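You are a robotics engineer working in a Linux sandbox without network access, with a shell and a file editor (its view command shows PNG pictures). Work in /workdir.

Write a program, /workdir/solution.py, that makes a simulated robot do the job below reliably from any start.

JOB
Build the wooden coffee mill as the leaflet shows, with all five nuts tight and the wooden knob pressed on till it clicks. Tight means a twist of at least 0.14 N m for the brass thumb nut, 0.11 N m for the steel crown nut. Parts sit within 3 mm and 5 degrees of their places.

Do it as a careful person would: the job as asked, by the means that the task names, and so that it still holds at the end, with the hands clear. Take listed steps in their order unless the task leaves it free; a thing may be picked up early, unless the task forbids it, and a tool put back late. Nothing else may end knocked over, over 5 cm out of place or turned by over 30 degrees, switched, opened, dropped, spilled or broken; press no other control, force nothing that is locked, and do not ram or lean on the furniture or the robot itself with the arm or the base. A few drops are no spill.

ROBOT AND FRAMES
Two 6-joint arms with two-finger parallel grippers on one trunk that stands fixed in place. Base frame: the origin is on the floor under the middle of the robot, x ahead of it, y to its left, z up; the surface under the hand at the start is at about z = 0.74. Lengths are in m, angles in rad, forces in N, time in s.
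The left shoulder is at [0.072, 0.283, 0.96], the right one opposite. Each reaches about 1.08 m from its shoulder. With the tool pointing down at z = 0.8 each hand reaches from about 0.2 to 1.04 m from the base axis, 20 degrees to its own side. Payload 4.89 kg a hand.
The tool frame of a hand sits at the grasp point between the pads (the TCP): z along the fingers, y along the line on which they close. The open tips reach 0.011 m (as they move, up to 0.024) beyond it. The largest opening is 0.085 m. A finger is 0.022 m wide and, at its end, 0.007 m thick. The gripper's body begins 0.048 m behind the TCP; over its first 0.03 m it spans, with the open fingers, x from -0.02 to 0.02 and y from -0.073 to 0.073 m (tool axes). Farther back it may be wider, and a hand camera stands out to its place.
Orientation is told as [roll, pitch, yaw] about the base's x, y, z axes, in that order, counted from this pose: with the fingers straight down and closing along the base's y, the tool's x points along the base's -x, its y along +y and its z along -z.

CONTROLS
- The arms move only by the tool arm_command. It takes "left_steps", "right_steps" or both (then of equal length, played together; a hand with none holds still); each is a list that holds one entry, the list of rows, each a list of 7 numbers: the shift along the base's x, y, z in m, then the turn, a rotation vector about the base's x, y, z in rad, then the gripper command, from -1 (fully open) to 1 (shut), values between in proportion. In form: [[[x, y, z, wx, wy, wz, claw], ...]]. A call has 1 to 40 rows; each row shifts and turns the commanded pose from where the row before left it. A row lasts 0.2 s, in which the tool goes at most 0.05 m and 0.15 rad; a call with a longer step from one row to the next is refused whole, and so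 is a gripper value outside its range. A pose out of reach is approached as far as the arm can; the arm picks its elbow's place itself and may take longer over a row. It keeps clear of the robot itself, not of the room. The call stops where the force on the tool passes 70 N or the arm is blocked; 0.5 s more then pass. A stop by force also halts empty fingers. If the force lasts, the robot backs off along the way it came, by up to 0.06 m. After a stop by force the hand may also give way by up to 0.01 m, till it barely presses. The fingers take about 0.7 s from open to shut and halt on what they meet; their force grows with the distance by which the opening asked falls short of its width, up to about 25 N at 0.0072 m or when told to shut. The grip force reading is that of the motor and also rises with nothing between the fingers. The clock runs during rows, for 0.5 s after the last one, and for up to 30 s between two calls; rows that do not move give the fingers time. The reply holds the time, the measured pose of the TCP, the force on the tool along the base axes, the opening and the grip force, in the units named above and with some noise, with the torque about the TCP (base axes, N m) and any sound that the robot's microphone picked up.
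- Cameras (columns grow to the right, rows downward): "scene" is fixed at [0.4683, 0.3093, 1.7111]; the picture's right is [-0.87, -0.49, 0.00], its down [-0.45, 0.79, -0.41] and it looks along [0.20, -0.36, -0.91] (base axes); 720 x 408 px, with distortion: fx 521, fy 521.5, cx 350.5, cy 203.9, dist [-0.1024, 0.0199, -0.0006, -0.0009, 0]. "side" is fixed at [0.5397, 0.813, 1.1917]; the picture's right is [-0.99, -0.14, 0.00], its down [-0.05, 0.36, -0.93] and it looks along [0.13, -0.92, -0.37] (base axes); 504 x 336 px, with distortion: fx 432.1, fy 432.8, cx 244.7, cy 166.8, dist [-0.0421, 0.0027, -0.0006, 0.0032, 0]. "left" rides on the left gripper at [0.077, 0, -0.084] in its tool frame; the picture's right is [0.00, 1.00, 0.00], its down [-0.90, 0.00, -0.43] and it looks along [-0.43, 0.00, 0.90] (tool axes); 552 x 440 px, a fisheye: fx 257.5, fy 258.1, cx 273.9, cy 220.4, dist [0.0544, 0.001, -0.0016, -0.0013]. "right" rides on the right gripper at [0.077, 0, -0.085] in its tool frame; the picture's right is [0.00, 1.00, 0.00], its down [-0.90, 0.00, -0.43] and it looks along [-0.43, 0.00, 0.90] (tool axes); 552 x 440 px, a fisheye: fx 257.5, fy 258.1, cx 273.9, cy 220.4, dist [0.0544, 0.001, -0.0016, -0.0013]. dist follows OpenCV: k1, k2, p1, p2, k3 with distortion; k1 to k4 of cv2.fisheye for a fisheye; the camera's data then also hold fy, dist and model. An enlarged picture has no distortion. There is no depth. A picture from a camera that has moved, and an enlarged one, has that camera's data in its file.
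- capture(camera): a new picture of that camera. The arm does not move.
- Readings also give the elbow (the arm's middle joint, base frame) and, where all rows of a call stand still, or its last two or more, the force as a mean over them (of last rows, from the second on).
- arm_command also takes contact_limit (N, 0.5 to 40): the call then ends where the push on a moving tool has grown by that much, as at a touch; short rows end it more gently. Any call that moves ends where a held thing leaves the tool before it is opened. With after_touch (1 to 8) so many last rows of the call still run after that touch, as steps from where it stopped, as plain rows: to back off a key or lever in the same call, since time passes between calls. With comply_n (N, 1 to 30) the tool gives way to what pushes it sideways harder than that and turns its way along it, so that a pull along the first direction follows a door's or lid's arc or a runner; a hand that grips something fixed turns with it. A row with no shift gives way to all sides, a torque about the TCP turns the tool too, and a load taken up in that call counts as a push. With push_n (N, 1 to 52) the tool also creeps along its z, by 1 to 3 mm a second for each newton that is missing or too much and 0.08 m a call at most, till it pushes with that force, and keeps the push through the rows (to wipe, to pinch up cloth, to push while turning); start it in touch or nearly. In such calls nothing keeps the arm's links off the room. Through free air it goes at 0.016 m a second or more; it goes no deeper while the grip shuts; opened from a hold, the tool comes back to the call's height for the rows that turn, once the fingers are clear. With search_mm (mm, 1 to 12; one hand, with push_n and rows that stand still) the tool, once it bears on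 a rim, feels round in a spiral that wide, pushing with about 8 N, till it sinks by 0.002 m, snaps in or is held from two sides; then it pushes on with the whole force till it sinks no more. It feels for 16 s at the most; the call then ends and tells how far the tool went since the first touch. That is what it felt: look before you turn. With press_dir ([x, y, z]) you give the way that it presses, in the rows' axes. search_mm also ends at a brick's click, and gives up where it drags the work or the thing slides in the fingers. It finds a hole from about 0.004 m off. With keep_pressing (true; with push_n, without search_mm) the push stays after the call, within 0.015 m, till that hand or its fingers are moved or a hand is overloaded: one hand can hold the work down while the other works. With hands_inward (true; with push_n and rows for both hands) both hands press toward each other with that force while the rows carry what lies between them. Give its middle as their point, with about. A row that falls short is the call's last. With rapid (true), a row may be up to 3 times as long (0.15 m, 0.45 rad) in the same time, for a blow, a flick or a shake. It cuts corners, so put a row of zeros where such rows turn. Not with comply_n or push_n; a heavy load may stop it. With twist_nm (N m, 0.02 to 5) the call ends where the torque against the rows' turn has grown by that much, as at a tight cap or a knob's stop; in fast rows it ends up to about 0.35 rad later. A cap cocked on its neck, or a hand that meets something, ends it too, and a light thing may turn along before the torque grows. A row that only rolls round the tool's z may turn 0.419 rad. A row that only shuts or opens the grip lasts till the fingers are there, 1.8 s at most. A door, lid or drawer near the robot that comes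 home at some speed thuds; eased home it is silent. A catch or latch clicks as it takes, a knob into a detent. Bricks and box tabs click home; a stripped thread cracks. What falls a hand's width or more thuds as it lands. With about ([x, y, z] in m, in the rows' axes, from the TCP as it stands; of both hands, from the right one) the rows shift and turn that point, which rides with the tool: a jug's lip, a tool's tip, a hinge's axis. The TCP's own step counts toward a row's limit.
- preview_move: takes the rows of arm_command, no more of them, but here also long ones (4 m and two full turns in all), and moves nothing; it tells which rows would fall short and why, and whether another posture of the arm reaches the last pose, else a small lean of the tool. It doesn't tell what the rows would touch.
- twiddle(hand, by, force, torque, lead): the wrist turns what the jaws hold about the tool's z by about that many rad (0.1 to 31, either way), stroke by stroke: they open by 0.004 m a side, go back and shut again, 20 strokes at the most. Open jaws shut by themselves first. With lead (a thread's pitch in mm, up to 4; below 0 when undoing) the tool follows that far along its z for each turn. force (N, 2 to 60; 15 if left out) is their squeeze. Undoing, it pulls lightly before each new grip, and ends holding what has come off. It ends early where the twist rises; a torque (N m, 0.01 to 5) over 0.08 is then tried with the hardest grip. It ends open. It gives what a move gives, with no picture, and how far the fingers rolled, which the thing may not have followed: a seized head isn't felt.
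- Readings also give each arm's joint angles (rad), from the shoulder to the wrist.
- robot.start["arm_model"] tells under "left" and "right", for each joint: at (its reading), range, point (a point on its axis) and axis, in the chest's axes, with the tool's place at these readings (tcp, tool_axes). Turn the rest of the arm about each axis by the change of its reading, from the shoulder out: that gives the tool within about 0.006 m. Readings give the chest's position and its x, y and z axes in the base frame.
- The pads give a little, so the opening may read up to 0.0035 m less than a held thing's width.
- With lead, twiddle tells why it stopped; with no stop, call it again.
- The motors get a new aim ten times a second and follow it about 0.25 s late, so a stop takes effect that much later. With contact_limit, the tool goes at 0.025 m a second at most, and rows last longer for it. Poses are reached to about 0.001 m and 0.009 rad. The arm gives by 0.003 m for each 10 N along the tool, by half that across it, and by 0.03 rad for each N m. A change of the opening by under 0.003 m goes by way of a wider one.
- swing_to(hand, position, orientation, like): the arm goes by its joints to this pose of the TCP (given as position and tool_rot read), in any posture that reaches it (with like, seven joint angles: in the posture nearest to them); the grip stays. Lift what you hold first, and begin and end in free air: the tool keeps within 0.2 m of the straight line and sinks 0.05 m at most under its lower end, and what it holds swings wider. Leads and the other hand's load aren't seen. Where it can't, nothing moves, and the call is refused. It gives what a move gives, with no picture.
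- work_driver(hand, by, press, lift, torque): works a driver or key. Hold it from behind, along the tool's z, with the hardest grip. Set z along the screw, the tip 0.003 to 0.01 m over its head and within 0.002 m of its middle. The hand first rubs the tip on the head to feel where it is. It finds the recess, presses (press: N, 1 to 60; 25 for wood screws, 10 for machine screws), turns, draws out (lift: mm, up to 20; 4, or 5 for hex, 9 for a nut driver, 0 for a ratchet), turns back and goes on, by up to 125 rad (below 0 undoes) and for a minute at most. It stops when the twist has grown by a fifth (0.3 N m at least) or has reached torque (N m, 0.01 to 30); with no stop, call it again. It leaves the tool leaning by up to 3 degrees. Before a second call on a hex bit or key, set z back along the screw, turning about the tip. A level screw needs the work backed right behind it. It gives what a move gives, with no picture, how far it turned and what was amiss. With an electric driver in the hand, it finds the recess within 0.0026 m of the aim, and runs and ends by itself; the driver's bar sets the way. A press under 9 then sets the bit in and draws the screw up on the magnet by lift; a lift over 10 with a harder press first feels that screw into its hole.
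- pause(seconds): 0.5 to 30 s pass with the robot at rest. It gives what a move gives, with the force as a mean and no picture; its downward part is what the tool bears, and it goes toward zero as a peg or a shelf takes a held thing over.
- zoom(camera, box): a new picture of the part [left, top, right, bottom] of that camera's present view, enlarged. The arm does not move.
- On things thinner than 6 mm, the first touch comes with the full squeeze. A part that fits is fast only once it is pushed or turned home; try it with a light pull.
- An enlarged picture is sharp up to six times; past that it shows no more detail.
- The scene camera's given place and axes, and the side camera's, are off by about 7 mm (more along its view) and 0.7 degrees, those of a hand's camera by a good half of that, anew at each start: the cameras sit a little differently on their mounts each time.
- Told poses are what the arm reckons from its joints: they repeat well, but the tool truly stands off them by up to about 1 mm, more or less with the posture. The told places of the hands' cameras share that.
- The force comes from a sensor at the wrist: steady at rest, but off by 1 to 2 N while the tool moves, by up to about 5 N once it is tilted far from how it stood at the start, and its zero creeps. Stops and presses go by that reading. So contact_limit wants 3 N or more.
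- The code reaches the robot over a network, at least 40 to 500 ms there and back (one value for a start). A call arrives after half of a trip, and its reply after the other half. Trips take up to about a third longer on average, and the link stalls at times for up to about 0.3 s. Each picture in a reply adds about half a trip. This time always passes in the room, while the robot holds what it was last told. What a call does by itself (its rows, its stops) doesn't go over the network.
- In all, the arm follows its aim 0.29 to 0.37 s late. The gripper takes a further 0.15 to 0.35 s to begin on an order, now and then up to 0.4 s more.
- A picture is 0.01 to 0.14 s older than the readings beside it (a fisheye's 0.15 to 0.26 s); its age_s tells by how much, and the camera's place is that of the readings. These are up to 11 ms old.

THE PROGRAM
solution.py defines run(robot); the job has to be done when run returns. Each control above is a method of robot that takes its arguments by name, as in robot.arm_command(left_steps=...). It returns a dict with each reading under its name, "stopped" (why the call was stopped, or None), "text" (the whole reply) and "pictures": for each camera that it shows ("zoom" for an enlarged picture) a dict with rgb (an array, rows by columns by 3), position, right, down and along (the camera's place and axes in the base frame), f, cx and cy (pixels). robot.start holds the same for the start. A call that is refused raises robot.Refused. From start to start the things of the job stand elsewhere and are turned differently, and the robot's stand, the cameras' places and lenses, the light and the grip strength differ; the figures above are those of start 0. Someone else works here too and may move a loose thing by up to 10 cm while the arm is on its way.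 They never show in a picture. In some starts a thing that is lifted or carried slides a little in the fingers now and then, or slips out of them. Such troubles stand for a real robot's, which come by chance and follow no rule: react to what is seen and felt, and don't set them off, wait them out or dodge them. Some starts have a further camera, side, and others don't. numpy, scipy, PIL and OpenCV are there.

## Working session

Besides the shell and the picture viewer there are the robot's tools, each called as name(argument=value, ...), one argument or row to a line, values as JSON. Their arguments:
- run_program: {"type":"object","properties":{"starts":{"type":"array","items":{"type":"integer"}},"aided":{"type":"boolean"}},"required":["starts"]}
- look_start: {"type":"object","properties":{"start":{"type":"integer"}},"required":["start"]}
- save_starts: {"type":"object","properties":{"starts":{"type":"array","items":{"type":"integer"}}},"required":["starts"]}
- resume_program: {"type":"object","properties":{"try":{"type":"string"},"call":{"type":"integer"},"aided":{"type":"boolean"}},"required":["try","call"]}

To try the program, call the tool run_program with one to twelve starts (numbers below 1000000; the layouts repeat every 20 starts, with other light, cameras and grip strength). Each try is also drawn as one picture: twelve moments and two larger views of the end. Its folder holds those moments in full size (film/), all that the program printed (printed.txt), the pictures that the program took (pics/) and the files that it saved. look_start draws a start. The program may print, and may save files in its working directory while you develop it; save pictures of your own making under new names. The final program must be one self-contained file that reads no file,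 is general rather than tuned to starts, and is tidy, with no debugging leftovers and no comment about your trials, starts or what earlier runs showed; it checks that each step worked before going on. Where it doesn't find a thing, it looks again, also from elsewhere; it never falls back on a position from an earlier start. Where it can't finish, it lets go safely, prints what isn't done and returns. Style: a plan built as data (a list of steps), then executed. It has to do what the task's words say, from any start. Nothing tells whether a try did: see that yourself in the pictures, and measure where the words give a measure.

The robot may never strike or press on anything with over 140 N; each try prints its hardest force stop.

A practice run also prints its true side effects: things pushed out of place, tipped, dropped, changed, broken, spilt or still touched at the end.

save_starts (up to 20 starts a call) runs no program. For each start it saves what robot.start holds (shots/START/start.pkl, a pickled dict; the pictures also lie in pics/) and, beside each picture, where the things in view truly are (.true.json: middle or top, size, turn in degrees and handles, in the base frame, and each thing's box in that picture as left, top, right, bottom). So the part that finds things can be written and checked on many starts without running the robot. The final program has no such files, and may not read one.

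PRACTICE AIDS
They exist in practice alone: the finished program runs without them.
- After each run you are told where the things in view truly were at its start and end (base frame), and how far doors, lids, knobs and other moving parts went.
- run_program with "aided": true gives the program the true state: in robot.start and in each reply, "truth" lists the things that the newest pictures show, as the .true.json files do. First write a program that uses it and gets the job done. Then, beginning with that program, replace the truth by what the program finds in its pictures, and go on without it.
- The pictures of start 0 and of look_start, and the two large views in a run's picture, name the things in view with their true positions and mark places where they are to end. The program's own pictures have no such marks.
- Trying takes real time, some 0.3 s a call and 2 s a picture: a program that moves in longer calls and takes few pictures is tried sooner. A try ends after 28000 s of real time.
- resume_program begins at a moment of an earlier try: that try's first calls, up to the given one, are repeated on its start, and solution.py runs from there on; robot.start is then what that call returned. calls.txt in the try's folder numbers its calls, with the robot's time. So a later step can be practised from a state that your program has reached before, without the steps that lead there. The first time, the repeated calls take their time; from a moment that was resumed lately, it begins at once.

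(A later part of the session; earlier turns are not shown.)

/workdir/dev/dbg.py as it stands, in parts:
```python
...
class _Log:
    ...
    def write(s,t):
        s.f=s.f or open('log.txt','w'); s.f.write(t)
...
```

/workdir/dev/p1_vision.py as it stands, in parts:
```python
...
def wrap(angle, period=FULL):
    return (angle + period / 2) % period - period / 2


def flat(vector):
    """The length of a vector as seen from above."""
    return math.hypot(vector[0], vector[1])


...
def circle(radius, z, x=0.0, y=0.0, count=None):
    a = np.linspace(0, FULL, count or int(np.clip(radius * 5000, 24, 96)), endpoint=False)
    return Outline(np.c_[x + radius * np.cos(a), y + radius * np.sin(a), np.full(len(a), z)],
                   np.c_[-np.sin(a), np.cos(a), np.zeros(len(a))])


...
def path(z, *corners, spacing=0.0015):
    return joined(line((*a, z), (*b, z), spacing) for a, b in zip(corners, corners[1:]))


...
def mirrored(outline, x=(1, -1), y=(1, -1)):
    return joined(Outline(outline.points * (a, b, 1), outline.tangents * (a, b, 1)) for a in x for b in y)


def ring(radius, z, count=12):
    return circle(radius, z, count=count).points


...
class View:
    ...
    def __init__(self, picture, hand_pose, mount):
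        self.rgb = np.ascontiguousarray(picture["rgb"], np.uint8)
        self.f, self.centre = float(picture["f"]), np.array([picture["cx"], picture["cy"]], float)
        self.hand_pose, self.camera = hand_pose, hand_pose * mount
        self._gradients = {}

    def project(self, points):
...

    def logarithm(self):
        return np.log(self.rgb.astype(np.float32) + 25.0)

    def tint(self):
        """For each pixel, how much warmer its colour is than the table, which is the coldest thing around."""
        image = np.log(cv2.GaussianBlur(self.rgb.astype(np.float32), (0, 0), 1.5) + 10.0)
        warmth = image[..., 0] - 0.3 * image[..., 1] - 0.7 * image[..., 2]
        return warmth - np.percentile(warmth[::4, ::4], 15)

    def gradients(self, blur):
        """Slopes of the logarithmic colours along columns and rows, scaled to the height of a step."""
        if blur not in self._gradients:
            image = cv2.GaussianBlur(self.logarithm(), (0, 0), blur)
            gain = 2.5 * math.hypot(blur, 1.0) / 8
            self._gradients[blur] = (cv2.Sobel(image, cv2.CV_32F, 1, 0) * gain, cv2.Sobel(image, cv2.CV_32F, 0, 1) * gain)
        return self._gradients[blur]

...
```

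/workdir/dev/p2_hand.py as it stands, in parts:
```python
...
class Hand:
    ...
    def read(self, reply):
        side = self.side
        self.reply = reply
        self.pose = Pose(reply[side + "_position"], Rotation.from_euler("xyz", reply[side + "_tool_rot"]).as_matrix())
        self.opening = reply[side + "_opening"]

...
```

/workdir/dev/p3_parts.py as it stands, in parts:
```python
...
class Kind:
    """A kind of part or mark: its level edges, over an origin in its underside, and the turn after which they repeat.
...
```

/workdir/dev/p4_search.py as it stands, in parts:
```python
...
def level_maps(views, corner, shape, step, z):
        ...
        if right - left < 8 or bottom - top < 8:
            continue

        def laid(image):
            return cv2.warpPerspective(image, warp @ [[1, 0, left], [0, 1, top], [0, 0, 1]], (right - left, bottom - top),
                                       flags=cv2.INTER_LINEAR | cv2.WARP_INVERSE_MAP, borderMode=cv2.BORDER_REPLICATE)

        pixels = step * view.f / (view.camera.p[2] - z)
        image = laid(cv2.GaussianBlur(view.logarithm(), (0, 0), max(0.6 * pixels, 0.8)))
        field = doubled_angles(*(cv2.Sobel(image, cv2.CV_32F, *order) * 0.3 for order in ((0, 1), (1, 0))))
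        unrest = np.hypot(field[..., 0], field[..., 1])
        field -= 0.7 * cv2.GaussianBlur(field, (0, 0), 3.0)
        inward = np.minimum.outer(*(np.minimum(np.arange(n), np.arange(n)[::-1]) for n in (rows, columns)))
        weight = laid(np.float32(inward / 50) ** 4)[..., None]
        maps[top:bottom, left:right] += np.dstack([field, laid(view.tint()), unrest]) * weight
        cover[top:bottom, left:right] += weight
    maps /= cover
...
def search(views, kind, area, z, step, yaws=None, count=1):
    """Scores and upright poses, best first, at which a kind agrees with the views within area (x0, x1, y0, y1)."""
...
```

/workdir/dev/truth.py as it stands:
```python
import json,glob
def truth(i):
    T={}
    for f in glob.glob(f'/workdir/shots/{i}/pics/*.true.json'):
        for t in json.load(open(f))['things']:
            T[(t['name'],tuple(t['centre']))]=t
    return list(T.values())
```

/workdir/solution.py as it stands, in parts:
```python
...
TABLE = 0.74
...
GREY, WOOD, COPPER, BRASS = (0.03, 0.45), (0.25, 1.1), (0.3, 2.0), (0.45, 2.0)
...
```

View /workdir/my/B.png

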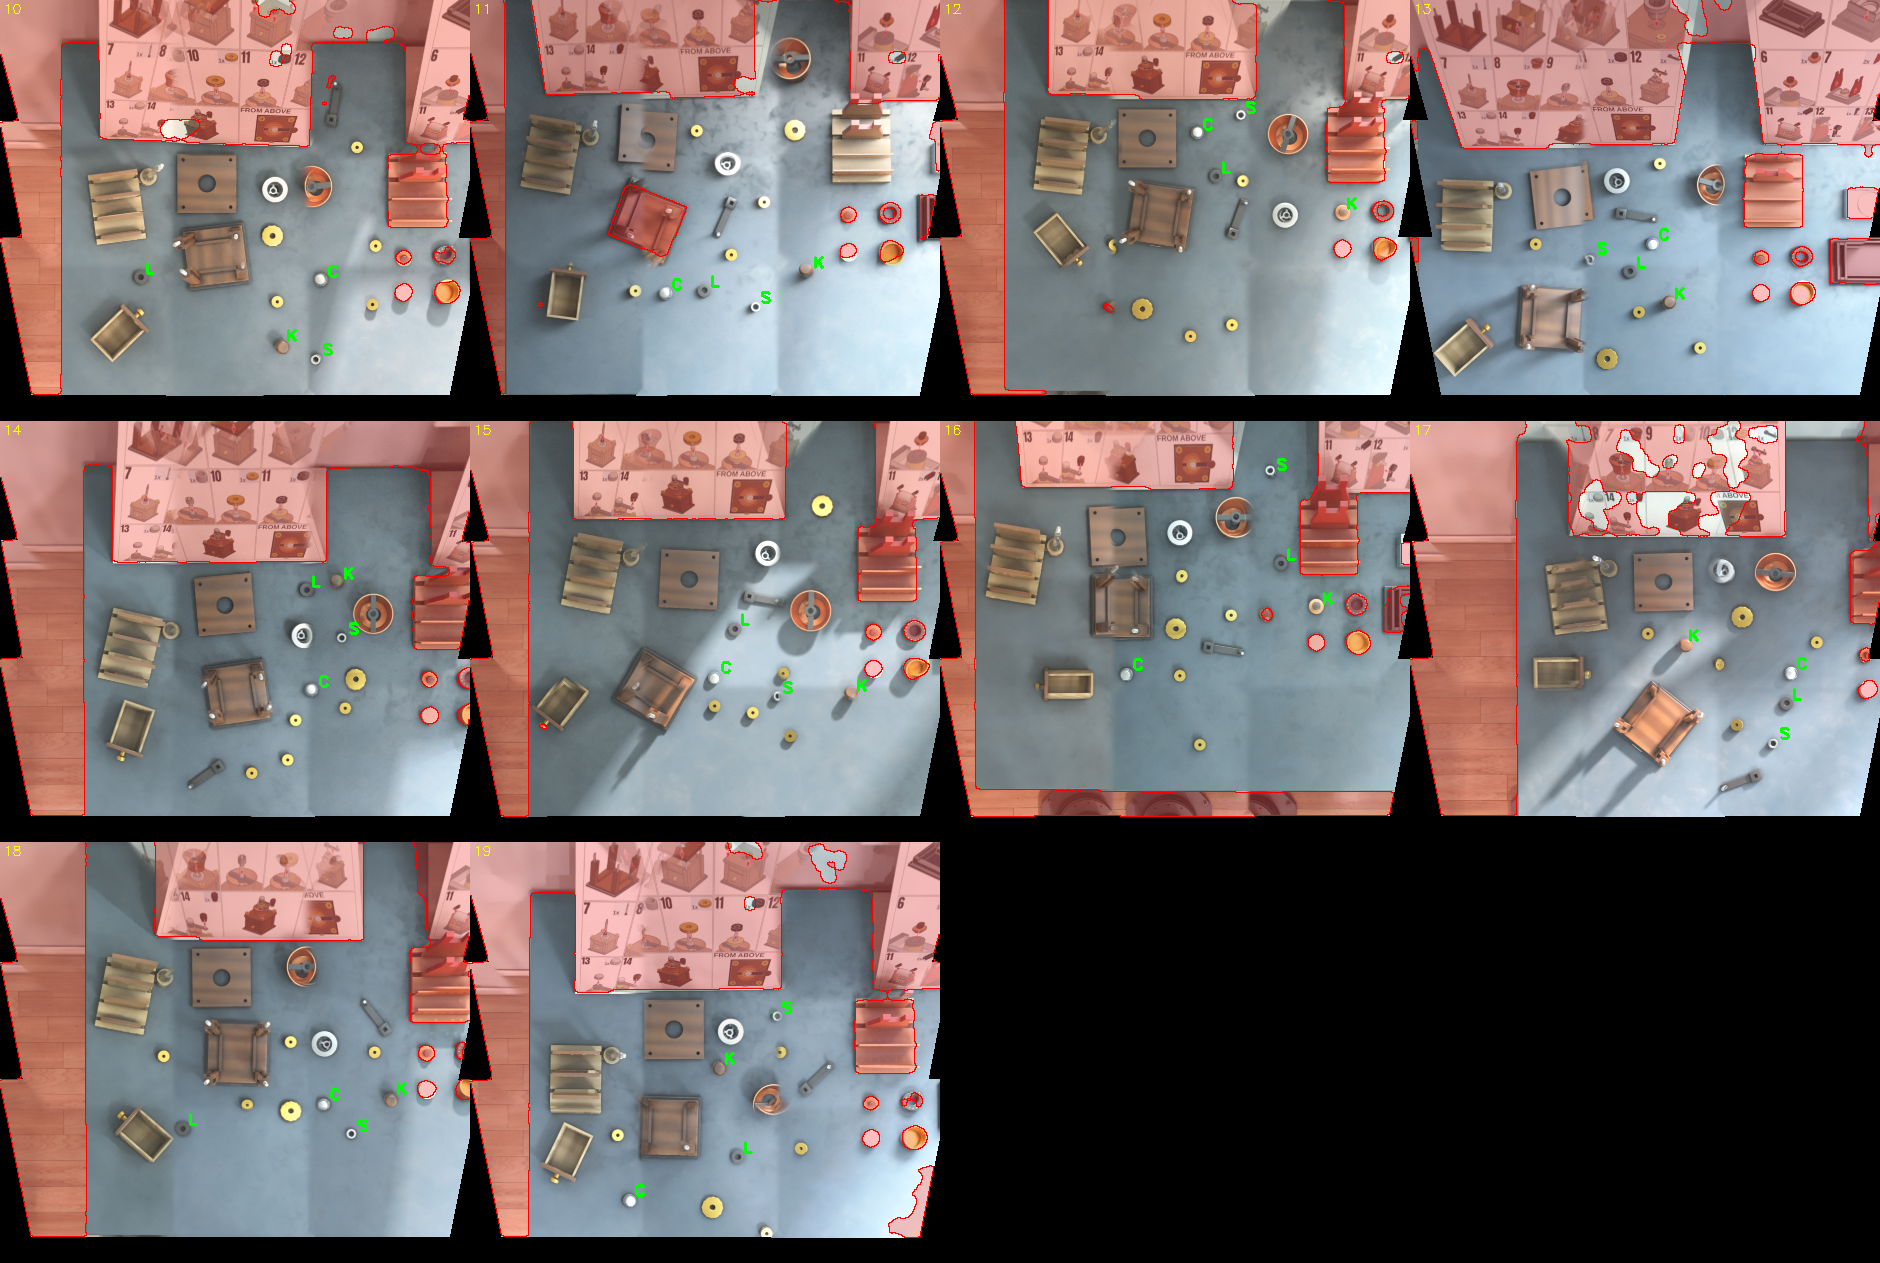

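```bash
cd /workdir; python3 - <<'E'
s=open('/workdir/dev/p1_vision.py').read()
a=s.index("    def tint(self):"); b=s.index("    def gradients(")
s=s[:a]+'''    def tint(self):
        """For each pixel, how much warmer its colour is than the table, which is the coldest thing around."""
        return self.warmth - self.table_warmth

'''+s[b:]
s=s.replace('''        self._gradients = {}
''','''        self.logarithm = np.log(self.rgb.astype(np.float32) + 25.0)
        self.warmth = np.log(cv2.GaussianBlur(self.rgb.astype(np.float32), (0, 0), 1.5) + 10.0) @ np.float32([1.0, -0.3, -0.7])
        self.table_warmth = np.percentile(self.warmth[::4, ::4], 15)
        self._gradients = {}
''').replace('''    def logarithm(self):
        return np.log(self.rgb.astype(np.float32) + 25.0)

''','').replace("self.logarithm()","self.logarithm")
open('/workdir/dev/p1_vision.py','w').write(s)
s=open('/workdir/dev/p4_search.py').read().replace("view.logarithm()","view.logarithm"); open('/workdir/dev/p4_search.py','w').write(s)
E
cat >> dev/tools.py <<'E'
_sv=survey_views
def survey_views(i):
    vs=_sv(i)
    for side in ('left','right'):
        own=[v for v in vs if v.d['side']==side]; m=np.median([v.table_warmth for v in own])
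        for v in own: v.table_warmth=min(v.table_warmth,m+0.02)
    return vs
E
cat > my/b.py <<'E'
exec(open('/workdir/dev/tools.py').read())
base=path(0.014,(0.0565,0.0),(0.0565,0.034))+path(0.014,(0.0,0.0565),(0.034,0.0565))
def run_(sp): return path(0.02,(0.03,0.0),(0.03,0.033),spacing=sp)+path(0.02,(0.034,0.0),(0.034,0.033),spacing=sp)
tops=path(0.083,(0.035,0.053),(0.053,0.053),(0.053,0.035),spacing=0.001)
def stud(n): return circle(0.003,0.107,0.046,0.046,n)
skin=np.vstack([ring(0.02,0.014),ring(0.045,0.014)])
calm=np.array([(x,y,0.014) for x in (-0.02,-0.01,0,0.01,0.02) for y in np.arange(-0.03,0.031,0.003)])
KS=[Kind('a',mirrored(base+run_(0.0015)+tops+stud(12)),HALF,skin,WOOD),
    Kind('b',mirrored(base+run_(0.003)+tops+stud(40)),HALF,skin,WOOD),
    Kind('c',mirrored(base+run_(0.002)+tops+stud(30)),HALF,skin,WOOD,calm=calm)]
for i in map(int,sys.argv[1:]):
    vs=survey_views(i); T={t['name']:t for t in truth(i)}; out=[]
    for K in KS:
        c=[(s,p) for s,p in search(vs,K,WORK_AREA,TABLE,0.0015,count=8) if flat(p.p-T['mill top plate']['centre'])>0.06]
        ok=[(s,p) for s,p in c if flat(p.p-T['mill frame']['centre'])<0.015]; no=[s for s,p in c if flat(p.p-T['mill frame']['centre'])>0.06]
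        out.append(f"{ok[0][0] if ok else 0:.2f}/{no[0]:.2f} {abs(wrap(math.degrees(ok[0][1].yaw)-T['mill frame']['yaw'],180)) if ok else 99:3.0f}")
    print(i,' | '.join(out),flush=True)
E
(OMP_NUM_THREADS=1 python3 my/b.py 0 1 2 3 4 5 6 7 8 9 & OMP_NUM_THREADS=1 python3 my/b.py 10 11 12 13 14 15 16 17 18 19; wait) | sort -n
```

```text
0 0.64/0.47   1 | 0.66/0.43   1 | 0.43/0.23   1
1 0.64/0.50   1 | 0.64/0.44   1 | 0.35/0.22   1
2 0.66/0.54   1 | 0.66/0.50   1 | 0.42/0.23   1
3 0.66/0.48   0 | 0.69/0.45   0 | 0.41/0.17   0
4 0.70/0.50   1 | 0.72/0.46   1 | 0.50/0.13   1
5 0.64/0.56   0 | 0.61/0.51   0 | 0.43/0.21   0
6 0.60/0.49   1 | 0.56/0.45   1 | 0.27/0.25   1
7 0.61/0.49   0 | 0.63/0.44   0 | 0.43/0.22   0
8 0.57/0.54   2 | 0.59/0.50   0 | 0.37/0.17   0
9 0.45/0.54   4 | 0.00/0.46  99 | 0.19/0.16   2
10 0.70/0.50   0 | 0.71/0.47   0 | 0.47/0.21   0
11 0.00/0.55  99 | 0.46/0.49   0 | 0.18/0.19   0
12 0.73/0.50   1 | 0.72/0.44   1 | 0.49/0.23   1
13 0.59/0.55   1 | 0.67/0.56   1 | 0.33/0.20   1
14 0.62/0.47   1 | 0.60/0.46   3 | 0.38/0.15   3
15 0.51/0.45   1 | 0.49/0.45   1 | 0.24/0.27   1
16 0.56/0.49   1 | 0.57/0.47   1 | 0.34/0.17   0
17 0.59/0.47   0 | 0.58/0.43   0 | 0.33/0.16   0
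18 0.69/0.53   1 | 0.71/0.46   1 | 0.47/0.14   1
19 0.58/0.50   1 | 0.60/0.46   1 | 0.37/0.20   1
```

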